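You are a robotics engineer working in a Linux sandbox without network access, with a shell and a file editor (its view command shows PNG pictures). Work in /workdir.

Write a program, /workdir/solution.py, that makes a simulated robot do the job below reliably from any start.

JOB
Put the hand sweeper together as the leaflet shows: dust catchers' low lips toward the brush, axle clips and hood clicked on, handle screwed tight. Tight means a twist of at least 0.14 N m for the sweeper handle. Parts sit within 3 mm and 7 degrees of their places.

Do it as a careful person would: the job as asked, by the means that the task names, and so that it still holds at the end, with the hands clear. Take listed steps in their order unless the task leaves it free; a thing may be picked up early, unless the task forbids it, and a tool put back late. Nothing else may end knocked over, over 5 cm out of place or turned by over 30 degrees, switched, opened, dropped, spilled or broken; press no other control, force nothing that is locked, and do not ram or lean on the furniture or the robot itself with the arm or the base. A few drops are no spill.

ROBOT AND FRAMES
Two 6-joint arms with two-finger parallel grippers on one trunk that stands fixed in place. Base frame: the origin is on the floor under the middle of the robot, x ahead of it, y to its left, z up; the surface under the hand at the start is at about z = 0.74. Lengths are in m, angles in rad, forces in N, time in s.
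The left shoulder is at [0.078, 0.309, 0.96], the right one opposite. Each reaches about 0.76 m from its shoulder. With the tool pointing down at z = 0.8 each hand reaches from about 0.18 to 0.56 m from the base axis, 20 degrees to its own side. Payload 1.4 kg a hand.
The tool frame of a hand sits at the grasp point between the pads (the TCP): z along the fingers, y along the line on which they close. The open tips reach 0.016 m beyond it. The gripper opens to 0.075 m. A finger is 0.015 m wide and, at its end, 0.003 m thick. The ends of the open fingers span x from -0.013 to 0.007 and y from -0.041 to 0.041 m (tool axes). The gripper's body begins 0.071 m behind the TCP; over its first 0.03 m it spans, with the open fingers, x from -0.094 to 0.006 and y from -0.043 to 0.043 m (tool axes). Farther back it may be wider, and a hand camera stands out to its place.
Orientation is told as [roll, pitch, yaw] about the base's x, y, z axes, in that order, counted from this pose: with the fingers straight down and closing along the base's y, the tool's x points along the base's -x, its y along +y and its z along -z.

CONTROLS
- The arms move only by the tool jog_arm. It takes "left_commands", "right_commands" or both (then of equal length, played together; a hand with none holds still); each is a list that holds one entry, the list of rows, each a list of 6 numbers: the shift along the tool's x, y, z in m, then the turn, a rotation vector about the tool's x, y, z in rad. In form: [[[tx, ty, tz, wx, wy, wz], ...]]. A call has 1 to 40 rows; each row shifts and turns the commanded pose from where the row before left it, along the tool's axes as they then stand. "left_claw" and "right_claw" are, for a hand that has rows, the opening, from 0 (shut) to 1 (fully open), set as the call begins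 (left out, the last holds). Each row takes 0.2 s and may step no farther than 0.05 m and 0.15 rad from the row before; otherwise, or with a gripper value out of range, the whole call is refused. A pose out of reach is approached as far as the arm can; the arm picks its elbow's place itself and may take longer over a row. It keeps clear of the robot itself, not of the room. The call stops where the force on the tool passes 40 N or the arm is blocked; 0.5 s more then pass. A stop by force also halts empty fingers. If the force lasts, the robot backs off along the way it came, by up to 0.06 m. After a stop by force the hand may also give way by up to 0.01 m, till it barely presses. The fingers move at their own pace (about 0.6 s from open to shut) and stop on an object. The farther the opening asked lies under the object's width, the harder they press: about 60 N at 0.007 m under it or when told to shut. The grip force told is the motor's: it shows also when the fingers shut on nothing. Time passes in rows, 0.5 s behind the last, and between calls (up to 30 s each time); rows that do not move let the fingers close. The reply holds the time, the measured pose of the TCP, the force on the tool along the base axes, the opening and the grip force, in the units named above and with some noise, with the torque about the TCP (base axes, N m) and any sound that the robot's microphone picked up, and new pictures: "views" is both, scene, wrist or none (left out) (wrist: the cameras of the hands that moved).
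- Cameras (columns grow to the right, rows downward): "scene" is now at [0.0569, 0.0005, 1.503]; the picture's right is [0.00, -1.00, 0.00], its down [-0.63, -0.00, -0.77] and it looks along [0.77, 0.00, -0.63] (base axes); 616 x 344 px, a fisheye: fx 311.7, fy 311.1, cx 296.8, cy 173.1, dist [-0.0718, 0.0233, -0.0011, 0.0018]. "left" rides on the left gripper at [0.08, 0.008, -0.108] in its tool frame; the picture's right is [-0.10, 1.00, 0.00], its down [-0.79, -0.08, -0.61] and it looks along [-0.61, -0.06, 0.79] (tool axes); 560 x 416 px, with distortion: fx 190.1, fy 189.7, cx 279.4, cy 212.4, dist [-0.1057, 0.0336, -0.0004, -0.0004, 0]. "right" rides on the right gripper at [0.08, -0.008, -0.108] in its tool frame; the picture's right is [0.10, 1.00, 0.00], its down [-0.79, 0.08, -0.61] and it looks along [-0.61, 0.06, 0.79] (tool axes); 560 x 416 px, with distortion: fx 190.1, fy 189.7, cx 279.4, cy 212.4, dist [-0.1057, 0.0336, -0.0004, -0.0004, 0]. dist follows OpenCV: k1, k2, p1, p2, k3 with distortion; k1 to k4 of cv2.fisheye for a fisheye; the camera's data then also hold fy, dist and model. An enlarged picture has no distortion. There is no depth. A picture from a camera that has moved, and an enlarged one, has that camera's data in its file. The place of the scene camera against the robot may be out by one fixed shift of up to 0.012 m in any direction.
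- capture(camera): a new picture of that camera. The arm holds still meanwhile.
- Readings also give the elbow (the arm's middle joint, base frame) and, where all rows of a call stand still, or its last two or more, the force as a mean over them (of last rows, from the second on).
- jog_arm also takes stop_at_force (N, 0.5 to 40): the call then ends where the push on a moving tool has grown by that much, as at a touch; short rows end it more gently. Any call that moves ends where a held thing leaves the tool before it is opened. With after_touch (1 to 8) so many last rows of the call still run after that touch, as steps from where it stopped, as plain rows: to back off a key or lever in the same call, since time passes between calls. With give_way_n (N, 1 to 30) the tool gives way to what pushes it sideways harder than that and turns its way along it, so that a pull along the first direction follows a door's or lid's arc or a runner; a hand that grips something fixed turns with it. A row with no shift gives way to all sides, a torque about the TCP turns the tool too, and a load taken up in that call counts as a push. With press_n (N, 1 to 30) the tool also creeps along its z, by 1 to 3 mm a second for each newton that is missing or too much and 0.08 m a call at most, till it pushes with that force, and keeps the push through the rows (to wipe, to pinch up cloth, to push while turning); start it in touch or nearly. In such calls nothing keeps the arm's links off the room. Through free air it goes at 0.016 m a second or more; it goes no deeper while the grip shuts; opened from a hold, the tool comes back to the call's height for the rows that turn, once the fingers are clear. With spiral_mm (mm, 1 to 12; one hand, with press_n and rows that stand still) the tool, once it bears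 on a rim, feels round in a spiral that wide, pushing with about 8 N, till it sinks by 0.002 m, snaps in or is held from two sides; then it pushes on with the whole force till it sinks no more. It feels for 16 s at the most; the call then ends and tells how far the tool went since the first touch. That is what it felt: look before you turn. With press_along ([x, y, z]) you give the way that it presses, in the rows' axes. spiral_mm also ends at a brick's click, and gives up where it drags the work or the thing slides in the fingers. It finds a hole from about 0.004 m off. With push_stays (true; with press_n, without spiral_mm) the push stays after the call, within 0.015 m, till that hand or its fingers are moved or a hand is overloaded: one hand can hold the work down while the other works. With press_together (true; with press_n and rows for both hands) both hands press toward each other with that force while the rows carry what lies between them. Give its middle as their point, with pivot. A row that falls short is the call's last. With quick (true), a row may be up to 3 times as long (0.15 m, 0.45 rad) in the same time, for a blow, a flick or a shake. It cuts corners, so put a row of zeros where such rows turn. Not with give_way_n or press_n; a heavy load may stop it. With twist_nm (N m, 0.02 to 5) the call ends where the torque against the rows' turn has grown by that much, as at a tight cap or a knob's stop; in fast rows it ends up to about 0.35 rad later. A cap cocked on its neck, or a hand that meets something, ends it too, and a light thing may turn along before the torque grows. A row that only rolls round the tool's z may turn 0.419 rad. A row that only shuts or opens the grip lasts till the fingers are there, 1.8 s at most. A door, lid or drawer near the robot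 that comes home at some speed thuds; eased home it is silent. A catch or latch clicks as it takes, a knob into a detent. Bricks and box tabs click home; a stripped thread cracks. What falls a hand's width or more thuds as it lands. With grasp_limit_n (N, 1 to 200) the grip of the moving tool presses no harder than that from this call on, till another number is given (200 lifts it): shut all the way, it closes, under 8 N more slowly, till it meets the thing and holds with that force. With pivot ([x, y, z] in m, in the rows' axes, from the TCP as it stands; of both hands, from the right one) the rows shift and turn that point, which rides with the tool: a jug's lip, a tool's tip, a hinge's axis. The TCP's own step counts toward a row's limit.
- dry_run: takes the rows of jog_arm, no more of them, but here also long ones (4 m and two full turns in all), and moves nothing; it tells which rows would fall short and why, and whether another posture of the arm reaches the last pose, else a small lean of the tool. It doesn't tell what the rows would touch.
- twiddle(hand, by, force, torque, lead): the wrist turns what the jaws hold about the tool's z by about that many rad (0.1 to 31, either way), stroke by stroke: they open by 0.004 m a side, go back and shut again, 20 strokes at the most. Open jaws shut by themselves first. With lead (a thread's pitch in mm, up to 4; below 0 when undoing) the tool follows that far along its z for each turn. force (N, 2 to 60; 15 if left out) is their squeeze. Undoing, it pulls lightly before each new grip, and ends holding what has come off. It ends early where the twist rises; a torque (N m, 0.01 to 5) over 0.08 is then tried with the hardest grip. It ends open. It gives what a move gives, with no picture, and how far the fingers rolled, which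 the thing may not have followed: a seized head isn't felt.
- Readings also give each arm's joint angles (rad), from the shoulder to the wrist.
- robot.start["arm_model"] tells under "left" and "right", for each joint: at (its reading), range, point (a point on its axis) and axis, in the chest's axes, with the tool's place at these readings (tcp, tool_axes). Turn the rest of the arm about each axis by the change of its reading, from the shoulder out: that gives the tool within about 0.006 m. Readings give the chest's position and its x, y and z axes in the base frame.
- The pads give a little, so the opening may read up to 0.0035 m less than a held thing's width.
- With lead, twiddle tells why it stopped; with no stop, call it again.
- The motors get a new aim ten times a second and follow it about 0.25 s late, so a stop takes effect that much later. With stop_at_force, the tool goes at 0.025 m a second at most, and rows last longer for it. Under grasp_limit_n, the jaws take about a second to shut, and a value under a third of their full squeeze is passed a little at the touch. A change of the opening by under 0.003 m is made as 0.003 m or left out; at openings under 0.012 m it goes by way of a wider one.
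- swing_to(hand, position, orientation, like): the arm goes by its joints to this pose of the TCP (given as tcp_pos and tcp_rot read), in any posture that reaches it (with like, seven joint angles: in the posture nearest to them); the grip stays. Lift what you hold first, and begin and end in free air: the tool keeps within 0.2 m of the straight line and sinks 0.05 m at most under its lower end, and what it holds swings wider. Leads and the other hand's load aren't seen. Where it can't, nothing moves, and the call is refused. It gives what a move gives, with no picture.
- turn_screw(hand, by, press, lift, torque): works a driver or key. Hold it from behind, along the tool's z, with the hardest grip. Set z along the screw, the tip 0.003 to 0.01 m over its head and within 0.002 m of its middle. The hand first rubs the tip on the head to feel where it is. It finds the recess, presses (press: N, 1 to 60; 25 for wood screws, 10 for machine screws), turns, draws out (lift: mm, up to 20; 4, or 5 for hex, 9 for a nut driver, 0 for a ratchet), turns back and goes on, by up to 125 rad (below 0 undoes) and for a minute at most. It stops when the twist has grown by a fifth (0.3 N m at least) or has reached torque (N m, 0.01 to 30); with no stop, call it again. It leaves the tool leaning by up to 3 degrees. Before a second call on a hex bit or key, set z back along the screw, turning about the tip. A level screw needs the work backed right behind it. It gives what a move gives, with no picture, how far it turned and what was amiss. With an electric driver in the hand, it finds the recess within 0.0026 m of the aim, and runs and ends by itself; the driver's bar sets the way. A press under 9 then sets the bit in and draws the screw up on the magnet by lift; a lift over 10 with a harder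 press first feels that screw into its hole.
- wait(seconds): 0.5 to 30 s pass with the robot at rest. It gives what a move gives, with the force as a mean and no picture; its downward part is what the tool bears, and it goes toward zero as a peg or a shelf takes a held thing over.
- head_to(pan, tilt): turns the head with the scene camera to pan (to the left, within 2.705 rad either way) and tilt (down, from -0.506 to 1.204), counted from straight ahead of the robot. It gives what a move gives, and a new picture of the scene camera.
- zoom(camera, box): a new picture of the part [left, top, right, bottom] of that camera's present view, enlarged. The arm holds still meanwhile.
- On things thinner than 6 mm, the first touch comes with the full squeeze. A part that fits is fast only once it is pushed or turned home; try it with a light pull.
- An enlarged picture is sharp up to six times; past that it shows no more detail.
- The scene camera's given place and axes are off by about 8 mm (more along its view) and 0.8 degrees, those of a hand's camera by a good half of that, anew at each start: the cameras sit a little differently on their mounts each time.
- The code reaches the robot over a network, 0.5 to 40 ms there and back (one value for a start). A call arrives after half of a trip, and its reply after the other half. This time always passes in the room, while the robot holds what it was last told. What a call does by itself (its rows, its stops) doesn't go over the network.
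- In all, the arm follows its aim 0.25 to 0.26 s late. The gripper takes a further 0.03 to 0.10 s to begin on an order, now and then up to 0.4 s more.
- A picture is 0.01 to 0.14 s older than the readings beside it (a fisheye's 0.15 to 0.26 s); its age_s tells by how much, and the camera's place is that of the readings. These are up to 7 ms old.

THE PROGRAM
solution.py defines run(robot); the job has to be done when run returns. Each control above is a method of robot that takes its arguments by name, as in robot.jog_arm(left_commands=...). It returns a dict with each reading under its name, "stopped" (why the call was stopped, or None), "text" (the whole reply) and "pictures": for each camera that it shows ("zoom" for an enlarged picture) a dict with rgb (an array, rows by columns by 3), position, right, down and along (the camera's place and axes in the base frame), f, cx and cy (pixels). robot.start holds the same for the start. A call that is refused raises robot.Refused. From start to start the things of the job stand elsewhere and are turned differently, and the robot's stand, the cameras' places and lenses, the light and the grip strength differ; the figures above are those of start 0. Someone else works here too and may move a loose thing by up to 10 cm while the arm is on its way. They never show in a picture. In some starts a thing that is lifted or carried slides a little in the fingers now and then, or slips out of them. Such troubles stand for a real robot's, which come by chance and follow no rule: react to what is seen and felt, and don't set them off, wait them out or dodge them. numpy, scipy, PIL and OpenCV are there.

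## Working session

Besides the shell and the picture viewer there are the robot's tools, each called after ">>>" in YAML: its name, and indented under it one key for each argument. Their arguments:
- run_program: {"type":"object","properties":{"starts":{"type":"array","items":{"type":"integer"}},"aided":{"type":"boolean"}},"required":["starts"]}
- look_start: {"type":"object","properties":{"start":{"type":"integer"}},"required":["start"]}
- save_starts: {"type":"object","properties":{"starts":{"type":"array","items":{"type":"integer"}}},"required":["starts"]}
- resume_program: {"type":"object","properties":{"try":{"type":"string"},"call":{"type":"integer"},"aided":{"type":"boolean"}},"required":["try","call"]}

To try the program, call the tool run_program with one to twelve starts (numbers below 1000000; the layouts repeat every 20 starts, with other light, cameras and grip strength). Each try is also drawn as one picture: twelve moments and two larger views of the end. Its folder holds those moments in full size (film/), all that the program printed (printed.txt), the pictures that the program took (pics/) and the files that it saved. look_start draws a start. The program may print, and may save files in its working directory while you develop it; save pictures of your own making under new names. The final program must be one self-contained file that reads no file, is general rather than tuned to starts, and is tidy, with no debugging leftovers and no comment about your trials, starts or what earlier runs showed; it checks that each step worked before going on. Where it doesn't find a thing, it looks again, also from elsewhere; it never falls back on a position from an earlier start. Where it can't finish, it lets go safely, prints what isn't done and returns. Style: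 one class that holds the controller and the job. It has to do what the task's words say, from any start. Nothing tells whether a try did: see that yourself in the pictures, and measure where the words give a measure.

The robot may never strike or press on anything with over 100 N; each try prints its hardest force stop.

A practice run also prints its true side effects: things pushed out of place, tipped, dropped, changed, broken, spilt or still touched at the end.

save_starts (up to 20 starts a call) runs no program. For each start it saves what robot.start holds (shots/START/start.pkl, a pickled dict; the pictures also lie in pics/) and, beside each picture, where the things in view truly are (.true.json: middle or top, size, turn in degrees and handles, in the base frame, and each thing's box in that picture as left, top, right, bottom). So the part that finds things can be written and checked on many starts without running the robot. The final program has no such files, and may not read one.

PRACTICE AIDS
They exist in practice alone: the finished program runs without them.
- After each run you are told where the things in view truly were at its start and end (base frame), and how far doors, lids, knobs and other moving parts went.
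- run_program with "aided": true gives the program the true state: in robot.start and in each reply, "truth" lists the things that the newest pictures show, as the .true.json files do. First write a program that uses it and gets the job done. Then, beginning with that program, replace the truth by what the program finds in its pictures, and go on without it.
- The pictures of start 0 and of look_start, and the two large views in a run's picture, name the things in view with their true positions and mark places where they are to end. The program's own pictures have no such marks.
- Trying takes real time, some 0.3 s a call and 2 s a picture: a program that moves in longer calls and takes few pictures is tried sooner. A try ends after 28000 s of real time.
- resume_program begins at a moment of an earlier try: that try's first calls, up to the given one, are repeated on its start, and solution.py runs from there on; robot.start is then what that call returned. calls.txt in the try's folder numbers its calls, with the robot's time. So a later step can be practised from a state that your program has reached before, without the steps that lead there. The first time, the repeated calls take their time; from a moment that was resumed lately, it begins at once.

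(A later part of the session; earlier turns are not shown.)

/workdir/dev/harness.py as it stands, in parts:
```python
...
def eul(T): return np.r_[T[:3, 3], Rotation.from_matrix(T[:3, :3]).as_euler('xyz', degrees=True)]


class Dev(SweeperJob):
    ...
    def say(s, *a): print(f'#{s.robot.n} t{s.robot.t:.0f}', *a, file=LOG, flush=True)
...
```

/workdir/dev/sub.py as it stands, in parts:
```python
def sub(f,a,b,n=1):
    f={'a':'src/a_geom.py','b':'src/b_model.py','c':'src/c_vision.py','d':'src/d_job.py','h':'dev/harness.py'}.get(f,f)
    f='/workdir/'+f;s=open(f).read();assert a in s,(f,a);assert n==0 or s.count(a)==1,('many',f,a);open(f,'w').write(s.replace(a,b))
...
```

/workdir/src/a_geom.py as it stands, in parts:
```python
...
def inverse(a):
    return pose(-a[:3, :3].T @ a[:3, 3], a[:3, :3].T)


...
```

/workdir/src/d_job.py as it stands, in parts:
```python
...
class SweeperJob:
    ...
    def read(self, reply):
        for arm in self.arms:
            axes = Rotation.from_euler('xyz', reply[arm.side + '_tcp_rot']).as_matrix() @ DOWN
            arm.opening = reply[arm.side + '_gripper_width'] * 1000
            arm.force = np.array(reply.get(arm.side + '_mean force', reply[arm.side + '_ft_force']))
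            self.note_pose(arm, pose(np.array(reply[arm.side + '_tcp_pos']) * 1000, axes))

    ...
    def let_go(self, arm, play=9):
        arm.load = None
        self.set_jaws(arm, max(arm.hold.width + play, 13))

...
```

```bash
cd /workdir; sed -n 330,600p src/d_job.py; cat dev/harness.py dev/t1.py mk.sh dev/off.py dev/sub.py
```

```text
        joints, stretch = joints_of(arm.side, self.board @ tool)
        spare = np.minimum(joints - arm.offsets - JOINT_LOW, JOINT_HIGH - joints + arm.offsets)
        spare[2] = 1 if stretch > 200 else 0
        return max((stretch - 470) / 6, (0.25 - spare.min()) * 28, 0)

    def ways(self, part, place, holds):
        """Those (arm, hold) pairs with which a part can be taken from or put at a pose, each with its cost."""
        found, bodies = [], self.bodies(part) + [(SURROUNDINGS, pose())]
        for arm, hold in holds:
            tool, lenient = place @ hold.tool, 1.5 * (arm.load is part)
            strain = max(self.strain(arm, shifted(tool, up * Z)) for up in (0, 30))
            if strain < 5 + lenient and (place[:3, :3] @ hold.way)[2] < -0.6:
                centres, radii = hand_balls(round(hold.width + JAW_PLAY))
                room = clearance(bodies, carry(tool, centres[~TIPS]), radii[~TIPS], 8)
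                tips = clearance(bodies, carry(tool, centres[TIPS]), radii[TIPS], 8)
                if room > 1.5 - lenient and tips > -1 - 1.5 * lenient:
                    cost = hold.cost + strain + max(6 - room, 0) + max(1 - tips, 0)
                    found.append(SimpleNamespace(arm=arm, hold=hold, place=place, cost=cost))
        return found

    def meeting(self, part, giver, taker):
        """The cost and the pose in the air at which a part can go from one hand to the other, or None."""
        centres, radii = hand_balls(round(taker.hold.width + JAW_PLAY))
        hand = hand_shape(round(giver.hold.width + JAW_PLAY)), giver.hold.tool
        if clearance([hand], carry(taker.hold.tool, centres), radii) < 9:
            return None
        left, right = (way.hold.tool[:3, 2] for way in sorted((giver, taker), key=lambda way: way.arm.side))
        across, up = unit(right - left), -unit(right + left)
        axes, choices = np.array([np.cross(across, up), across, up]), []
        for pitch, yaw, roll in itertools.product((-40, -20, 0), (-25, 0, 25), (-15, 0, 15)):
            place = inverse(self.board) @ pose(MEETING, turn(yaw * Z) @ turn(pitch * Y) @ turn(roll * X) @ axes)
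            strain = sum(self.strain(way.arm, shifted(place @ way.hold.tool, -back * place[:3, :3] @ way.hold.way))
                         for way in (giver, taker) for back in (0, 50))
            choices.append((strain + (abs(pitch + 20) + abs(yaw) + abs(roll)) / 40, place))
        for cost, place in sorted(choices, key=lambda choice: choice[0])[:4]:
            if cost < 6 and all(self.room(way.arm, place @ way.hold.tool, 60, 20, alone=True) > 15
                                for way in (giver, taker)):
                return cost, place
        return None

    def route(self, part, starts, ends):
        """The cheapest way from one of starts to one of ends, by one hand or from hand to hand, or None."""
        routes = [SimpleNamespace(cost=start.cost + end.cost, first=start, then='put', place=end.place)
                  for start in starts for end in ends if start.arm is end.arm and start.hold is end.hold]
        pairs = sorted(((start.cost + end.cost + 8, start, end) for start in starts for end in ends
                        if start.arm is not end.arm), key=lambda pair: pair[0])
        for cost, start, end in pairs[:60]:
            if any(route.cost < cost for route in routes):
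                break
            met = self.meeting(part, start, end)
            if met:
                routes.append(SimpleNamespace(cost=cost + met[0], first=start, then='pass', place=met[1], taker=end))
        return min(routes, key=lambda route: route.cost, default=None)

    def free_places(self, part):
        """Poses in which a part can be laid on the bare board, the nearest first."""
        found = []
        for lie in part.kind.flat:
            for yaw in range(0, 360, 30):
                for x, y in itertools.product(range(-120, 121, 40), range(-360, 361, 36)):
                    place = shifted(turned(lie, yaw * Z), (x, y, 0))
                    found.append((norm(place[:2, 3] - part.pose[:2, 3]) + 2 * abs(x + 60), yaw, place))
        bodies, used = self.bodies(part), collections.Counter()
        for _, yaw, place in sorted(found, key=lambda item: item[0]):
            feet = carry(place, part.form.dots) * [1, 1, 0] + 12 * Z
            slot = yaw, round(place[2, 1]), round(place[1, 3] / 150)
            if (not used[slot] and (np.abs(feet[:, :2]) < (158, 400)).all()
                    and clearance(bodies, feet, np.full(len(feet), 10.0), 1) > 0):
                used[slot] += 1
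                yield place

    def plan(self, part, goal):
        """The cheapest route of a part to its goal, if need be with a stop on the board."""
        sort = part.kind
        holds = [(arm, hold) for arm in self.arms for hold in sort.holds]
        held = [(arm, SimpleNamespace(**{**vars(arm.hold), 'tool': inverse(arm.grip)}))
                for arm in self.arms if arm.load is part]
        starts = [SimpleNamespace(arm=arm, hold=hold, cost=0) for arm, hold in held] or self.ways(part, part.pose, holds)
        place = shifted(self.frame.pose @ goal, sort.drop * Z)
        ends = [end for twin in ([place] if sort.period == 360 else [place, place @ HALF_TURN])
                for end in self.ways(part, twin, [way for way in holds + held if way[1].final])]
        routes = list(filter(None, [self.route(part, starts, ends)]))
        if starts and not (routes and routes[0].cost < 25):
            for place in itertools.islice(self.free_places(part), 80):
                lay = min(((start.cost + way.cost, start) for start in starts
                           for way in self.ways(part, place, [(start.arm, start.hold)])),
                          key=lambda pair: pair[0], default=None)
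                onward = lay and self.route(part, self.ways(part, place, holds), ends)
                if onward:
                    routes.append(SimpleNamespace(cost=lay[0] + onward.cost + 10, first=lay[1], then='lay', place=place))
                if len(routes) > 8:
                    break
        return min(routes, key=lambda route: route.cost, default=None)

    # ------------------------------------------------------------ handling

    def pick(self, arm, part, hold):
        """Close in on a part by sight, grip it and lift it."""
        self.park(self.other(arm))
        opening, planned = hold.width + JAW_PLAY, part.pose
        tool, table = part.pose @ hold.tool, self.sensitivity(arm)[:3]
        wary = 3 * math.sqrt(np.trace(table @ self.doubt @ table.T))
        self.travel(arm, shifted(tool, Z * max(45, 75 + wary - tool[2, 3])), opening=opening)
        if wary > 25:
            self.look(arm)
        self.find_again(self.look(arm, part), part)
        part.pose = upright(part.kind, part.pose)
        moved_by = gap(planned, part.pose)
        if norm(moved_by[:3]) > 15 or norm(moved_by[3:]) > 12:
            raise Setback(f'the {part.kind.name} lies otherwise than it seemed')
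        for _ in range(3):
            back = -24 * part.pose[:3, :3] @ hold.way
            self.move(arm, shifted(part.pose @ hold.tool, back), 0.5)
            view = self.look(arm, part)
            if not self.refit(view, part, 2, 2):
                self.find_again(view, part)
            part.pose = upright(part.kind, part.pose)
            if norm(gap(self.where(arm), shifted(part.pose @ hold.tool, back))[:3]) < 4:
                break
        self.move(arm, part.pose @ hold.tool, 0.15, free=False)
        self.grip(arm, part, hold, part.pose)
        self.shift(arm, 30 * Z)
        self.check_load(arm, self.look(arm, part), 2)

    def grip(self, arm, part, hold, place):
        """Shut the fingers on a part. They centre it and square it to themselves."""
        grip = inverse(self.where(arm)) @ place
        self.set_jaws(arm, 0)
        if not -4.5 < arm.opening - hold.width < 1.5:
            self.set_jaws(arm, hold.width + JAW_PLAY)
            self.shift(arm, -35 * place[:3, :3] @ hold.way)
            raise Setback(f'the fingers missed the {part.kind.name}')
        closing, pad = grip[:3, :3] @ hold.tool[:3, 1], carry(grip @ hold.tool, PAD)
        arm.grip = shifted(turned(grip, np.degrees(np.cross(closing, Y)), pad), -pad[1] * Y)
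        arm.load, arm.hold, part.goal, part.stands = part, hold, None, False
        self.note_pose(arm, arm.told)

    def check_load(self, arm, view, slack=1.0):
        part = arm.load
        if arm.opening < arm.hold.width - 4.5 or not (self.refit_load(view, arm, slack)
                                                       or self.refit_load(view, arm, 4)):
            arm.load, part.pose = None, None
            raise Setback(f'the {part.kind.name} has left the fingers')

    def let_go(self, arm, play=9):
        arm.load = None
        self.set_jaws(arm, max(arm.hold.width + play, 13))

    def hand_over(self, giver, place, taker, hold):
        """Hold the load up for the other hand, which closes in on it by sight."""
        part = giver.load
        self.travel(giver, place @ inverse(giver.grip), pace=0.7)
        self.check_load(giver, self.look(giver, part))
        way, error = part.pose[:3, :3] @ hold.way, np.eye(4)
        self.travel(taker, shifted(part.pose @ hold.tool, -75 * way), opening=hold.width + JAW_PLAY)
        for spread, back in ((5, 26), (2, 22), (1.5, 0)):
            view = self.look(taker, part)
            giving, view.hidden_by = view.hidden_by[self.arms.index(giver)], [view.hidden_by[self.arms.index(taker)]]
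            fit = wide_fit(view, moved([(part.form, part.pose), giving], error), self.bodies(part), error @ part.pose,
                           spread * np.array([1, 1, 1, 0.4, 0.4, 0.4]))
            if fit.share < 0.45:
                raise Setback(f'the {taker.side} hand does not see the {part.kind.name}')
            error = fit.motion @ error
            self.move(taker, shifted(error @ part.pose @ hold.tool, -back * way), 0.4 if back else 0.15)
        self.grip(taker, part, hold, error @ part.pose)
        self.let_go(giver, JAW_PLAY)
        self.shift(giver, -60 * part.pose[:3, :3] @ giver.hold.way, 0.4)
        self.park(giver)
        self.check_load(taker, self.look(taker, part), 2)

    def lay_down(self, arm, place):
        part = arm.load
        self.travel(arm, shifted(place, 25 * Z) @ inverse(arm.grip), pace=0.7)
        self.check_load(arm, self.look(arm, part))
        self.move(arm, shifted(place, -Z) @ inverse(arm.grip), 0.15, free=False)
        self.let_go(arm)
        part.pose = place
        self.shift(arm, 35 * Z)

    def line_up(self, arm, goal, height):
        """Hold the load over a pose in the frame, by sight."""
        for _ in range(4):
            self.approach(arm, shifted(self.frame.pose @ goal, height * Z) @ inverse(arm.grip), 0.4)
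            thought = arm.load.pose
            view = self.look(arm, arm.load)
            self.refit_frame(view)
            self.check_load(arm, view, 0.5)
            if norm(gap(thought, arm.load.pose)[:2]) < 1:
                break
        self.approach(arm, shifted(self.frame.pose @ goal, (height - 1) * Z) @ inverse(arm.grip), 0.4)

    def jiggle(self, arm, reach):
        middle, path = self.where(arm, arm.goal), []
        for way in (Y, -Y, X, -X):
            path += [self.joints_for(arm, shifted(middle, reach * way)), arm.goal]
        self.drive(arm, path, 0.06, free=False)

    def sink(self, arm, place):
        """Lower the load into the frame in stages, jiggling it where it catches. Tells whether it got there."""
        sort = arm.load.kind
        for height in [*np.arange(sort.entry - 6, sort.drop + 2, -11), sort.drop - 3]:
            self.lower(arm, shifted(place, height * Z) @ inverse(arm.grip))
            for reach in (1.5, 2.5, 4, None):
                if arm.load.pose[2, 3] - place[2, 3] < max(height + 3.5, sort.drop + 2.5):
                    break
                if reach is None:
                    return False
                self.jiggle(arm, reach)
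        return True

    def put(self, arm, place, goal):
        """Bring the load to its place in the frame and let go."""
        part, sort = arm.load, arm.load.kind
        seat = inverse(self.frame.pose) @ shifted(place, -sort.drop * Z)
        self.travel(arm, shifted(self.frame.pose @ seat, (sort.entry + 20) * Z) @ inverse(arm.grip), pace=0.7)
        self.check_load(arm, self.look(arm, part))
        self.line_up(arm, seat, sort.entry + 9)
        if not self.sink(arm, self.frame.pose @ seat):
            self.lower(arm, shifted(self.frame.pose @ seat, (sort.entry + 20) * Z) @ inverse(arm.grip), 0.2)
            raise Setback(f'the {sort.name} catches on the frame')
        self.let_go(arm)
        part.pose, part.goal = self.frame.pose @ seat, goal
        self.shift(arm, 25 * Z)
        self.refit(self.look(arm, part), part, 1.5, 2)

    def fit_in(self, sort, goal):
        """Take a part of this kind to a goal in the frame, planning anew after each step."""
        for _ in range(14):
            try:
                loose = [part for part in self.parts if part.kind is sort and part.goal is None]
                loose = [arm.load for arm in self.arms if arm.load] or loose
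                if all(part.pose is None for part in loose):
                    self.spot_missing(self.survey())
                routes = [(self.plan(part, goal), part) for part in loose[:2] if part.pose is not None]
                route, part = min((pair for pair in routes if pair[0]), key=lambda pair: pair[0].cost)
                arm = route.first.arm
                if arm.load is None:
                    self.pick(arm, part, route.first.hold)
                elif route.then == 'pass':
                    self.hand_over(arm, route.place, route.taker.arm, route.taker.hold)
                elif route.then == 'lay':
                    self.lay_down(arm, route.place)
                else:
                    self.put(arm, route.place, goal)
                    return
            except Setback as setback:
                self.recover(setback)
        raise Setback(f'the {sort.name} is not in')

    def recover(self, setback):
        pass


# ================= development harness
import os, pickle, time
np.set_printoptions(precision=2, suppress=True, linewidth=200)
KINDS = {k.name: k for k in (WHEEL, ROLLER, CLIP, CATCHER, COMB, HOOD, HANDLE)}


def draw(view, bodies, others=(), sc=1, spacing=4, im=None, col=(0, 255, 0)):
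    if im is None:
        im = (255 * (view.rgb / 255) ** .7).astype(np.uint8)
        im = np.ascontiguousarray(cv2.resize(im, None, fx=sc, fy=sc, interpolation=cv2.INTER_CUBIC)[:, :, ::-1])
    if bodies:
        s = edge_samples(view, bodies, list(others), spacing, most=6000)
        for u in s.pixels: cv2.circle(im, tuple(((u + .5) * sc * 16 - 8).astype(int)), 8, col, -1, cv2.LINE_8, 4)
    return im


class Counted:
    KNOWN = None
    def __init__(s, robot, n=0):
        s._r, s.n, s.start, s.Refused, s.t, s.trace = robot, n, robot.start, robot.Refused, 0, []
        s.truth = robot.start.get('truth')
    def __getattr__(s, name):
        def call(**kw):
            s.n += 1
            r = getattr(s._r, name)(**kw)
            s.t = r.get('time_s', s.t)
            s.truth = r.get('truth') or s.truth
            s.last = r
            odd = {k: v for k, v in r.items() if v and k not in ('text', 'pictures', 'truth', 'time_s') and not k.startswith(('left', 'right', 'chest', 'head'))}
            if odd: print(f'      #{s.n} {name}', odd, file=LOG)
            return r
        return call


class Saver(pickle.Pickler):
    def persistent_id(s, o):
        for k in KINDS.values():
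            if o is k: return ('kind', k.name)
            if o is k.form: return ('form', k.name)
            if type(o) is SimpleNamespace and hasattr(o, 'way') and any(h is o for h in k.holds):
                for i, h in enumerate(k.holds):
                    if h is o: return ('hold', k.name, i)
            if type(o) is np.ndarray and o.shape == (4, 4):
                for i, g in enumerate(k.goals):
                    if g is o: return ('goal', k.name, i)


class Loader(pickle.Unpickler):
    def persistent_load(s, p):
        k = KINDS[p[1]]
        return k if p[0] == 'kind' else k.form if p[0] == 'form' else k.holds[p[2]] if p[0] == 'hold' else k.goals[p[2]]


def eul(T): return np.r_[T[:3, 3], Rotation.from_matrix(T[:3, :3]).as_euler('xyz', degrees=True)]


class Dev(SweeperJob):
    pending = None
    def __init__(s, robot, resume=None):
        os.makedirs('ov', exist_ok=True); os.makedirs('ck', exist_ok=True)
        if resume:
            s.__dict__.update(Loader(open(resume, 'rb')).load())
            s.ground.form, s.frame.form = board_shape(), frame_shape()
            s.robot = Counted(robot, int(os.path.basename(resume)[:-4]))
        else:
            super().__init__(Counted(robot))
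            for a in s.arms: a.lens.rgb = None
    def say(s, *a): print(f'#{s.robot.n} t{s.robot.t:.0f}', *a, file=LOG, flush=True)
    def checkpoint(s, tag=''):
        s.flush()
        Saver(open(f'ck/{s.robot.n}.pkl', 'wb')).dump({k: v for k, v in s.__dict__.items() if k not in ('robot', 'pending')})
        s.say('== checkpoint', tag)
    def flush(s):
        if s.pending:
            n, v = s.pending; s.pending = None
            B = s.bodies(); H = s.hands()
            im = draw(v, B[:2], B[2:] + H, sc=1.3, spacing=7)
            im = draw(v, B[2:], B[:2] + H, sc=1.3, im=im, col=(255, 0, 255))
            im = draw(v, H, B, sc=1.3, im=im, col=(255, 255, 0), spacing=7)
            cv2.putText(im, str(n), (4, 18), 0, .6, (255, 255, 255), 2)
            cv2.imwrite(f'ov/{n:04d}.jpg', im, [1, 88])
            pickle.dump(dict(view=SimpleNamespace(**{**vars(v), 'hidden_by': [], 'rgb': cv2.imencode('.jpg', v.rgb.astype(np.uint8), [1, 97])[1]}), hands=[(a.opening, s.where(a)) for a in s.arms], frame=s.frame.pose,
                             parts=[(p.kind.name, p.pose) for p in s.parts]), open(f'ov/{n:04d}.pkl', 'wb'))
    def picture(s, *a, **k):
        s.flush(); v = super().picture(*a, **k); s.pending = (s.robot.n, v); return v
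    def send(s, arm, aims, opening=None, **k):
        s.flush()
        try: super().send(arm, aims, opening, **k)
        finally:
            s.robot.trace.append((s.robot.n, arm.side, len(aims), arm.goal, arm.joints, arm.lead, arm.lags, joints_of(arm.side, arm.aim)[0], arm.force, arm.opening))
            if VERBOSE > 1: s.say('   send', arm.side, len(aims), 'op', round(arm.opening, 1), 'miss', gap(tool_of(arm.side, arm.goal), tool_of(arm.side, arm.joints)), 'F', arm.force)
    def find_mount(s, arm):
        f = super().find_mount(arm); s.pending = None
        s.say('mount', arm.side, round(f.share, 2), f.count, screw_of(inverse(arm.told_mount) @ arm.mount))
    def look(s, arm, *a, **k):
        FITS.clear(); b = s.where(arm); v = super().look(arm, *a, **k)
        if VERBOSE: s.say(' look', arm.side, FITS, 'at', s.where(arm)[:3, 3], 'surprise', gap(b, s.where(arm)))
        return v
    def refit(s, view, part, *a):
        FITS.clear(); b = part.pose; r = super().refit(view, part, *a)
        if VERBOSE: s.say('  refit', part.kind.name, FITS, eul(part.pose), 'by', gap(b, part.pose))
        return r
    def find_again(s, view, part):
        FITS.clear(); b = part.pose
        try: super().find_again(view, part)
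        finally: s.say('  find', part.kind.name, FITS, None if part.pose is None else eul(part.pose))
    def refit_frame(s, view):
        super().refit_frame(view)
        if VERBOSE: s.say('  frame', eul(s.frame.pose))
    def refit_load(s, view, arm, *a):
        FITS.clear(); b = arm.load.pose; r = super().refit_load(view, arm, *a)
        if VERBOSE: s.say('  load', FITS, 'in frame', eul(inverse(s.frame.pose) @ arm.load.pose), 'by', gap(b, arm.load.pose), 'op', round(arm.opening, 1))
        return r
    def pick(s, arm, part, hold):
        s.say('PICK', arm.side, part.kind.name, eul(part.pose), 'tool', eul(part.pose @ hold.tool @ pose(axes=DOWN))[3:])
        return super().pick(arm, part, hold)
    def let_go(s, arm):
        s.say(' LET GO at', eul(inverse(s.frame.pose) @ arm.load.pose), 'F', arm.force); super().let_go(arm)
    def plan(s, part, goal):
        t = time.process_time(); r = super().plan(part, goal)
        s.say('plan', part.kind.name, r and (round(r.cost, 1), r.first.arm.side, r.then, eul(r.place)), 'cpu', round(time.process_time() - t, 1)); return r
    def recover(s, e):
        s.say('SETBACK', e); s.flush(); s.setbacks = getattr(s, 'setbacks', 0) + 1
        if s.setbacks > MAXSET: raise RuntimeError('too many setbacks')
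        super().recover(e)
    def jiggle(s, arm, reach):
        b = eul(inverse(s.frame.pose) @ arm.load.pose); super().jiggle(arm, reach)
        s.say(' JIGGLE', reach, b, '->', eul(inverse(s.frame.pose) @ arm.load.pose), 'F', arm.force)
    def grip(s, arm, part, hold, place):
        s.say(' GRIP miss', screw_of(inverse(place @ hold.tool) @ s.where(arm))); super().grip(arm, part, hold, place)
    def finish(s):
        s.flush(); pickle.dump(s.robot.trace, open('trace.pkl', 'wb'))
        s.say('cpu', round(time.process_time()), 'offsets', [np.degrees(a.offsets) for a in s.arms], 'board', eul(s.board), 'lags', [(a.lags * 1e3).round().tolist() for a in s.arms])


FITS = []
LOG = open('log.txt', 'a')
VERBOSE = 1
MAXSET = 4
_wide = wide_fit
def wide_fit(*a, **k):
    f = _wide(*a, **k); FITS.append((round(float(f.share), 2), f.count)); return f
def run(robot):
    global VERBOSE; VERBOSE=1
    j=Dev(robot)
    try:
        views=j.survey(True)
        j.spot_missing(views)
        j.say('board',eul(j.board),[(p.kind.name,None if p.pose is None else eul(p.pose)) for p in j.parts[8:]])
        for a in j.arms:j.find_mount(a);a.parked=True
        j.checkpoint('survey')
        for g in WHEEL.goals:
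            j.fit_in(WHEEL,g);j.checkpoint('wheel')
        j.fit_in(ROLLER,ROLLER.goals[0]);j.checkpoint('roller')
    finally:j.finish()
#!/bin/sh
cd /workdir; cat src/*.py dev/harness.py dev/$1.py > solution.py; python3 -c "import ast;ast.parse(open('solution.py').read())"; python3 -m pyflakes solution.py 2>/dev/null | grep -i undefined
# offline access to the job: exec this, then j=job('runs/..../ck/N.pkl')
import glob,os,sys,json
os.chdir('/tmp')
for f in sorted(glob.glob('/workdir/src/*.py'))+['/workdir/dev/harness.py']:exec(open(f).read())
os.chdir('/workdir');LOG=sys.stdout
def job(ck):
    os.chdir('/tmp');j=Dev(SimpleNamespace(start={},Refused=Exception),'/workdir/'+ck);os.chdir('/workdir');return j
def load_pic(f):
    from PIL import Image
    p=json.load(open(f[:-4]+'.json'));p['rgb']=np.array(Image.open(f).convert('RGB'));return p
def true_board(s):
    s%=20
    return np.array([422 if s in(3,10,12,13,15,17,19) else 522 if s in(2,18) else 472,98 if s in(7,10,11,13,15,16,19) else 148,749.])
def load_view(run,n):
    d=pickle.load(open(f'/workdir/runs/{run}/ov/{n:04d}.pkl','rb'))
    if 'view' in d:
        v=d['view'];v.rgb=cv2.imdecode(v.rgb,1).astype(np.float32)
    else:
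        k=sorted(glob.glob(f'/workdir/runs/{run}/ov/*.pkl')).index(f'/workdir/runs/{run}/ov/{n:04d}.pkl')
        f=[f for f in sorted(glob.glob(f'/workdir/runs/{run}/pics/*.png')) if int(os.path.basename(f)[:3]) not in(0,3,8,10)][k]
        v=view_of(load_pic(f));v.pose=d['pose']
    v.hidden_by=[(hand_shape(round(o,1)),T) for o,T in d['hands']]
    v.bodies=[(board_shape(),pose()),(frame_shape(),d['frame'])]+[(KINDS[k].form,T) for k,T in d['parts'] if T is not None]
    v.parts=d['parts'];v.tools=[T for o,T in d['hands']]
    return v
def sub(f,a,b,n=1):
    f={'a':'src/a_geom.py','b':'src/b_model.py','c':'src/c_vision.py','d':'src/d_job.py','h':'dev/harness.py'}.get(f,f)
    f='/workdir/'+f;s=open(f).read();assert a in s,(f,a);assert n==0 or s.count(a)==1,('many',f,a);open(f,'w').write(s.replace(a,b))
def cut(f,a,b,new=''):
    f='/workdir/'+{'a':'src/a_geom.py','b':'src/b_model.py','c':'src/c_vision.py','d':'src/d_job.py','h':'dev/harness.py'}.get(f,f)
    s=open(f).read();i=s.index(a);j=s.index(b,i) if b else len(s);open(f,'w').write(s[:i]+new+s[j:])
```

```bash
cd /workdir; python3 - <<'E'
exec(open('dev/sub.py').read())
sub('h',"""    def let_go(s, arm):
        s.say(' LET GO at', eul(inverse(s.frame.pose) @ arm.load.pose), 'F', arm.force); super().let_go(arm)""","""    def let_go(s, arm, *a):
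        s.say(' LET GO at', eul(inverse(s.frame.pose) @ arm.load.pose), 'F', arm.force); super().let_go(arm, *a)""")
E
./mk.sh t1; ls runs; ls start0/pics shots | head -40
```

```text
002_start1
003_start1
004_start1
005_start1
006_start0
007_start0
008_start12
008_start15
008_start16
008_start17
008_start18
008_start2
008_start3
008_start8
009_start0
010_start0
011_start0
012_start0
012_start2
shots:
0
1
10
11
12
13
14
15
16
17
18
19
2
3
4
5
6
7
8
9

start0/pics:
000_left.json
000_left.png
000_right.json
000_right.png
000_scene.json
000_scene.png
```

>>> run_program:
  starts: [0]

```text
start 0: the program ran to its end; ended at 154 s after 120 calls; force stops 0; side effects: none; picture: runs/013_start0/film.png
truly, at the start (base frame, m): brush roller middle [0.352, -0.117, 0.769], turned 0.0 degrees; sweeper wheel middle [0.362, 0.238, 0.769], turned 0.0 degrees; sweeper wheel middle [0.362, 0.178, 0.769], turned 0.0 degrees; sweeper wheel middle [0.362, 0.118, 0.769], turned 0.0 degrees; sweeper wheel middle [0.362, 0.058, 0.769], turned 0.0 degrees; brush comb middle [0.417, -0.117, 0.769], turned -90.0 degrees; brush comb middle [0.457, -0.117, 0.769], turned -90.0 degrees; dust catcher middle [0.331, 0.354, 0.772], turned 84.0 degrees; dust catcher middle [0.422, 0.423, 0.772], turned -90.0 degrees; axle clip middle [0.538, -0.096, 0.753], turned -118.0 degrees; axle clip middle [0.604, -0.042, 0.753], turned 2.0 degrees; sweeper hood middle [0.544, 0.423, 0.777], turned -90.0 degrees; sweeper handle middle [0.597, -0.217, 0.82], turned -90.0 degrees; sweeper work board middle [0.472, 0.148, 0.756], turned -90.0 degrees; sweeper frame middle [0.512, 0.148, 0.766], turned -90.0 degrees
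truly, at the end (base frame, m): brush roller middle [0.512, 0.148, 0.77], turned 0.0 degrees; sweeper wheel middle [0.548, 0.242, 0.77], turned 0.0 degrees; sweeper wheel middle [0.476, 0.242, 0.77], turned 0.0 degrees; sweeper wheel middle [0.548, 0.054, 0.77], turned 0.0 degrees; sweeper wheel middle [0.476, 0.054, 0.77], turned 0.0 degrees; brush comb middle [0.417, -0.117, 0.769], turned -90.0 degrees; brush comb middle [0.457, -0.117, 0.769], turned -90.0 degrees; dust catcher middle [0.331, 0.354, 0.772], turned 84.0 degrees; dust catcher middle [0.422, 0.423, 0.772], turned -90.0 degrees; axle clip middle [0.538, -0.096, 0.753], turned -118.0 degrees; axle clip middle [0.604, -0.042, 0.753], turned 2.0 degrees; sweeper hood middle [0.544, 0.423, 0.777], turned -90.0 degrees; sweeper handle middle [0.597, -0.217, 0.82], turned -90.0 degrees; sweeper frame middle [0.512, 0.148, 0.766], turned -90.0 degrees; sweeper work board middle [0.472, 0.148, 0.756], turned -90.0 degrees; staff t-shirt middle [0.769, 0.254, 0.786], its own corners (two of the hem, then the upper outer ends) [[0.671, 0.296, 0.742], [0.702, 0.278, 0.741], [0.671, 0.215, 0.771], [0.673, 0.228, 0.744]], the middle of its top edge [0.827, 0.233, 0.819], 12% lying open
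```

```bash
cd /workdir; cat runs/013_start0/log.txt | cut -c1-220
```

```text
#5 t4 board [484.47 138.09 749.     0.     0.     0.59] [('hood', array([ 70.24, 274.19,   1.97,  -0.27,   0.64,  -0.18])), ('dust catcher', array([-138.99,  208.97,   -4.95,   -0.8 ,   -0.11,  174.42])), ('dust catcher'
#7 t16 mount left 0.94 188 [-2.33 -0.96  1.14 -0.06 -0.03  0.24]
#9 t17 mount right 0.98 181 [ 1.35  0.05 -2.38  0.04 -0.04 -0.26]
#9 t17 == checkpoint survey
#9 t17 plan wheel (0.1, 'left', 'put', array([76., 94., 24.,  0.,  0.,  0.])) cpu 0.0
#9 t17 plan wheel (0.1, 'left', 'put', array([76., 94., 24.,  0.,  0.,  0.])) cpu 0.0
#9 t17 PICK left wheel [-110.5   90.    20.5    0.     0.     0. ] tool [  0. -20.   0.]
#11 t21  look left [(0.89, 559)] at [-105.72   82.98  137.74] surprise [ 9.94 -6.85 -2.26 -0.08  2.47  4.87]
#12 t21  look left [(0.89, 886)] at [-105.45   82.51  137.32] surprise [ 0.27 -0.48 -0.42 -0.02  0.19 -0.  ]
#12 t21   refit wheel [(0.9, 28)] [-110.6    90.03   20.49    0.     -0.     -0.01] by [-0.1   0.03 -0.01  0.   -0.   -0.01]
#12 t21   find wheel [(0.9, 28)] [-110.6    90.03   20.49    0.     -0.     -0.01]
#14 t23  look left [(0.89, 705)] at [-115.32   91.11   67.1 ] surprise [0.41 0.83 0.59 0.03 0.04 0.25]
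#14 t23   refit wheel [(0.77, 82)] [-110.62   90.02   20.49   -0.01   -0.      0.  ] by [-0.02 -0.01 -0.   -0.01  0.    0.01]
#15 t26  GRIP miss [ 0.64  1.84  0.18 -0.47  0.34 -0.16]
#18 t29  look left [(0.85, 645)] at [-117.39   90.98   70.91] surprise [-0.87 -0.26 -0.91 -0.07  0.15 -0.05]
#18 t29   load [(0.82, 81)] in frame [-151.91   90.8    49.18   -0.36    0.16   -0.12] by [-0.29 -0.22  0.15 -0.5   0.    0.01] op 12.1
#18 t29 plan wheel (0.7, 'left', 'put', array([76., 94., 24.,  0.,  0.,  0.])) cpu 0.0
#20 t33  look left [(0.91, 571)] at [69.04 90.91 92.61] surprise [ 0.7  -3.61  2.47 -0.16 -0.08 -0.03]
#20 t33   load [(0.73, 71)] in frame [34.71 90.85 70.87  0.02 -0.17  0.21] by [ 0.08 -0.03 -0.04  0.05  0.    0.12] op 12.1
#27 t38  look left [(0.87, 598)] at [68.92 93.01 77.86] surprise [-0.4  -0.78  0.02 -0.19  0.04 -0.14]
#27 t38   frame [40.01  0.01 -0.01  0.01 -0.01  0.  ]
#27 t38   load [(0.79, 62)] in frame [34.45 92.72 55.99 -0.46  0.27 -0.19] by [ 0.01  0.02 -0.09  0.04  0.    0.07] op 12.1
#32 t45  LET GO at [36.32 94.43 24.27  0.04 -0.16  0.01] F [ 0.5 -0.9  3.2]
#35 t48  look left [(0.85, 649)] at [68.96 95.92 63.85] surprise [-0.24  0.29 -1.42 -0.04  0.16 -0.1 ]
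#35 t48   refit wheel [(0.58, 39)] [76.12 94.47 20.38  0.42 -0.01  0.04] by [ 0.11  0.46 -0.13  0.41  0.    0.04]
#35 t48 == checkpoint wheel
#35 t48 plan wheel (0.1, 'left', 'put', array([ 4.  , 94.  , 23.99,  0.01, -0.01,  0.  ])) cpu 0.0
#35 t48 plan wheel (0.1, 'left', 'put', array([ 4.  , 94.  , 23.99,  0.01, -0.01,  0.  ])) cpu 0.0
#35 t48 PICK left wheel [-110.5   30.    20.5    0.     0.     0. ] tool [  0. -10.   0.]
#37 t50  look left [(0.91, 736)] at [-114.58   31.5    87.43] surprise [-0.06  0.62  0.08  0.15 -0.12 -0.27]
#37 t50   refit wheel [(0.84, 44)] [-110.63   30.01   20.49   -0.      0.      0.  ] by [-0.13  0.01 -0.01 -0.    0.    0.  ]
#37 t50   find wheel [(0.84, 44)] [-110.63   30.01   20.49   -0.      0.      0.  ]
#39 t52  look left [(0.88, 674)] at [-115.21   29.57   67.38] surprise [ 0.1   0.33  1.03  0.06 -0.11 -0.02]
#39 t52   refit wheel [(0.86, 67)] [-110.72   29.98   20.48   -0.01   -0.      0.01] by [-0.09 -0.03 -0.01 -0.01 -0.    0.01]
#40 t55  GRIP miss [ 1.36 -0.49  0.92 -0.1   0.06 -0.25]
#43 t58  look left [(0.86, 715)] at [-116.81   29.92   69.94] surprise [-0.38  0.17 -0.82  0.01  0.2   0.15]
#43 t58   load [(0.75, 73)] in frame [-151.55   29.81   48.91    0.02    0.49    0.22] by [ 0.55 -0.18 -0.27 -0.1  -0.    0.04] op 12.1
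#43 t58 plan wheel (0.9, 'left', 'put', array([ 4.  , 94.  , 23.99,  0.01, -0.01,  0.  ])) cpu 0.0
#45 t61  look left [(0.91, 683)] at [-0.48 92.56 91.93] surprise [-0.11 -1.19  0.91 -0.25 -0.06  0.06]
#45 t61   load [(0.66, 64)] in frame [-34.52  92.33  70.65  -0.06  -0.41   0.04] by [ 0.37 -0.06 -0.32 -0.01  0.    0.12] op 12.1
#47 t62  look left [(0.92, 568)] at [-3.32 93.61 78.79] surprise [-0.16 -0.41  0.12 -0.18  0.13 -0.07]
#47 t62   frame [40.06 -0.02 -0.07  0.01 -0.02 -0.01]
#47 t62   load [(0.73, 62)] in frame [-37.56  93.44  57.38   0.03   0.16   0.18] by [ 0.07 -0.01 -0.13 -0.04 -0.    0.02] op 12.1
#52 t69  LET GO at [-35.28  93.81  23.63   0.1   -0.11   0.07] F [0.6 1.  3.4]
#55 t72  look left [(0.92, 610)] at [-3.01 94.75 64.23] surprise [-0.41  0.11 -0.98 -0.05  0.21 -0.12]
#55 t72   refit wheel [(0.83, 35)] [ 4.   93.5  20.41  0.32 -0.02 -0.42] by [-0.08 -0.48 -0.02  0.31  0.   -0.41]
#55 t72 == checkpoint wheel
#55 t72 plan wheel (0.7, 'left', 'put', array([ 76.03, -94.03,  23.92,   0.01,  -0.02,  -0.01])) cpu 0.0
#55 t72 plan wheel (0.7, 'left', 'put', array([ 76.03, -94.03,  23.92,   0.01,  -0.02,  -0.01])) cpu 0.0
#55 t72 PICK left wheel [-110.5  -30.    20.5    0.     0.     0. ] tool [  0. -30.   0.]
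#57 t75  look left [(0.91, 942)] at [-117.46  -27.28   86.91] surprise [-0.59  1.97 -0.77  0.32  0.   -0.28]
#57 t75   refit wheel [(0.85, 44)] [-110.55  -30.04   20.49    0.      0.     -0.  ] by [-0.05 -0.04 -0.01  0.    0.   -0.  ]
#57 t75   find wheel [(0.85, 44)] [-110.55  -30.04   20.49    0.      0.     -0.  ]
#59 t77  look left [(0.92, 849)] at [-118.33  -29.92   66.19] surprise [-0.5  -0.03  0.96  0.02 -0.09 -0.06]
#59 t77   refit wheel [(0.76, 69)] [-111.57  -30.01   20.45   -0.01    0.      0.  ] by [-1.02  0.03 -0.04 -0.01  0.    0.  ]
#60 t79  GRIP miss [ 0.54 -0.67  0.27 -0.03  0.21  0.24]
#63 t82  look left [(0.9, 909)] at [-119.93  -30.46   70.29] surprise [-0.55 -0.17 -0.99  0.03  0.03  0.03]
#63 t82   load [(0.79, 87)] in frame [-150.59  -30.56   48.78    0.29    0.06    0.  ] by [ 2.32 -0.11 -0.03  0.18 -0.    0.19] op 12.1
#63 t82 plan wheel (0.9, 'left', 'put', array([ 76.03, -94.03,  23.92,   0.01,  -0.02,  -0.01])) cpu 0.0
#65 t86  look left [(0.86, 541)] at [ 66.14 -92.81  89.46] surprise [-0.36  1.09  0.09  0.03  0.09  0.13]
#65 t86   load [(0.77, 86)] in frame [ 35.45 -92.93  67.91   0.2    0.2    0.09] by [ 0.01 -0.07  0.03 -0.04  0.   -0.09] op 12.1
#69 t89  look left [(0.84, 606)] at [ 66.38 -93.4   78.37] surprise [-0.09  0.03 -0.05 -0.02  0.07 -0.01]
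#69 t89   frame [40.03 -0.03 -0.04  0.   -0.02 -0.03]
#69 t89   load [(0.75, 89)] in frame [ 35.73 -93.64  56.76  -0.01   0.3    0.01] by [ 0.02 -0.06  0.01 -0.09  0.    0.03] op 12.1
#74 t96  LET GO at [ 36.66 -93.9   24.4   -0.14  -0.06   0.05] F [-0.8  0.4  3.1]
#77 t99  look left [(0.86, 678)] at [ 65.64 -94.1   61.82] surprise [-0.59 -0.92 -1.74  0.01  0.07 -0.16]
#77 t99   refit wheel [(0.68, 56)] [ 75.8  -94.17  20.13   0.14  -0.02  -0.05] by [-0.18 -0.13 -0.35  0.14  0.   -0.02]
#77 t99 == checkpoint wheel
#77 t99 plan wheel (0.1, 'left', 'put', array([  3.98, -94.01,  23.95,   0.  ,  -0.02,  -0.03])) cpu 0.0
#77 t99 PICK left wheel [-110.5  -90.    20.5    0.     0.     0. ] tool [  0. -10.   0.]
#79 t102  look left [(0.89, 800)] at [-113.23  -88.3    86.48] surprise [ 0.49  0.81  0.86  0.15 -0.19 -0.06]
#79 t102   refit wheel [(0.84, 49)] [-110.61  -90.01   20.48   -0.01    0.      0.01] by [-0.11 -0.01 -0.02 -0.01  0.    0.01]
#79 t102   find wheel [(0.84, 49)] [-110.61  -90.01   20.48   -0.01    0.      0.01]
#81 t103  look left [(0.89, 666)] at [-114.34  -90.76   67.28] surprise [-0.   -0.34  1.09 -0.19  0.04 -0.1 ]
#81 t103   refit wheel [(0.86, 54)] [-110.7   -90.06   20.47   -0.02    0.      0.02] by [-0.09 -0.06 -0.01 -0.01  0.    0.02]
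#82 t106  GRIP miss [-0.24 -0.73  0.05  0.04 -0.47 -0.27]
#85 t109  look left [(0.85, 606)] at [-116.39  -90.1    69.46] surprise [-0.84 -0.23 -1.03 -0.02  0.14 -0.1 ]
#85 t109   load [(0.81, 72)] in frame [-151.95  -90.19   48.34    0.      0.65    0.27] by [ 1.19 -0.16  0.7  -0.24 -0.    0.05] op 12.1
#85 t109 plan wheel (0.9, 'left', 'put', array([  3.98, -94.01,  23.95,   0.  ,  -0.02,  -0.03])) cpu 0.0
#87 t112  look left [(0.91, 768)] at [ -0.18 -94.54  91.47] surprise [ 0.13 -0.14  0.47 -0.01 -0.05  0.23]
#87 t112   load [(0.69, 66)] in frame [-35.13 -94.76  70.08  -0.27  -0.34   0.5 ] by [ 0.23 -0.09 -0.32  0.    0.    0.07] op 12.1
#89 t113  look left [(0.91, 679)] at [ -1.52 -93.53  78.51] surprise [-0.31  0.04 -0.05 -0.01  0.04  0.04]
#89 t113   frame [40.02  0.   -0.04  0.   -0.03  0.04]
#89 t113   load [(0.71, 57)] in frame [-36.71 -93.7   57.    -0.05   0.15   0.13] by [ 0.04 -0.02 -0.08  0.    0.    0.02] op 12.1
#95 t121  LET GO at [-35.45 -93.92  23.94  -0.05  -0.12   0.03] F [-0.2  0.1  4.3]
#98 t124  look left [(0.91, 749)] at [ -1.71 -93.97  63.71] surprise [-0.1  -0.35 -1.35 -0.01  0.11 -0.02]
#98 t124   refit wheel [(0.76, 54)] [  3.25 -94.2   19.88   0.26  -0.03   0.04] by [-0.83 -0.17 -0.55  0.25  0.    0.  ]
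#98 t124 == checkpoint wheel
#98 t124 plan brush roller (0.3, 'left', 'put', array([40.01,  0.  , 20.46,  0.  , -0.03,  0.04])) cpu 0.1
#98 t124 PICK left brush roller [-120.5 -265.3   20.2    0.     0.     0. ] tool [  0. -20. -90.]
#100 t129  look left [(0.9, 238)] at [-120.75 -258.79   74.81] surprise [ 0.19  1.78 -0.67  0.24  0.13 -0.26]
#100 t129   refit brush roller [(0.72, 109)] [-120.65 -265.61   20.22   -0.03   -0.     -0.04] by [-0.15 -0.31  0.02 -0.03  0.   -0.04]
#100 t129   find brush roller [(0.72, 109)] [-120.65 -265.61   20.22   -0.03   -0.     -0.04]
#102 t130  look left [(0.85, 203)] at [-122.39 -259.96   53.56] surprise [-0.49  0.21 -0.17  0.03  0.11 -0.17]
#102 t130   refit brush roller [(0.73, 97)] [-120.71 -265.68   20.24   -0.05    0.     -0.03] by [-0.05 -0.07  0.02 -0.02  0.    0.01]
#103 t133  GRIP miss [-0.92 -0.91 -0.3   0.    0.02  0.04]
#106 t136  look left [(0.81, 197)] at [-124.04 -257.77   52.42] surprise [-0.89  0.56 -1.29  0.2   0.23 -0.04]
#106 t136   load [(0.63, 120)] in frame [-164.69 -261.89   43.4     1.58    0.64   -0.06] by [-0.37  0.15  0.76  0.7   0.   -0.21] op 35.5
#106 t136 plan brush roller (0.2, 'left', 'put', array([40.01,  0.  , 20.46,  0.  , -0.03,  0.04])) cpu 0.1
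#108 t141  look left [(0.9, 813)] at [39.98  4.26 66.86] surprise [ 0.45 -1.28  3.07 -0.45 -0.    0.21]
#108 t141   load [(0.69, 118)] in frame [-0.37 -0.25 58.12 -0.36  0.17  0.34] by [-0.01  0.02  0.25 -0.11 -0.    0.02] op 35.5
#112 t144  look left [(0.91, 900)] at [38.54  5.31 50.76] surprise [-0.57  0.36 -0.38  0.06  0.08  0.02]
#112 t144   frame [40.01  0.02 -0.03  0.01 -0.02  0.03]
#112 t144   load [(0.69, 116)] in frame [-1.88  0.86 42.   -0.12  0.33 -0.19] by [-0.01  0.02  0.01  0.   -0.   -0.  ] op 35.5
#117 t151  LET GO at [ 0.49  0.58 21.24 -0.08 -0.08  0.16] F [0.  0.  1.6]
#120 t154  look left [(0.9, 998)] at [37.64  4.79 47.81] surprise [-0.87 -1.04 -1.45 -0.02  0.18 -0.21]
#120 t154   refit brush roller [(0.77, 82)] [39.89 -0.47 20.5   0.57 -0.02  0.26] by [-0.11 -0.48  0.03  0.55 -0.    0.23]
#120 t154 == checkpoint roller
#120 t154 cpu 33 offsets [array([ 0.19, -0.11,  0.79,  2.66,  0.6 ,  4.39]), array([0., 0., 0., 0., 0., 0.])] board [458.02 147.57 747.96   0.     0.12   0.28] lags [[[-10.0, -13.0, -8.0, -6.0, -7.0, -7.0], [8.0, 12.0, 6
```

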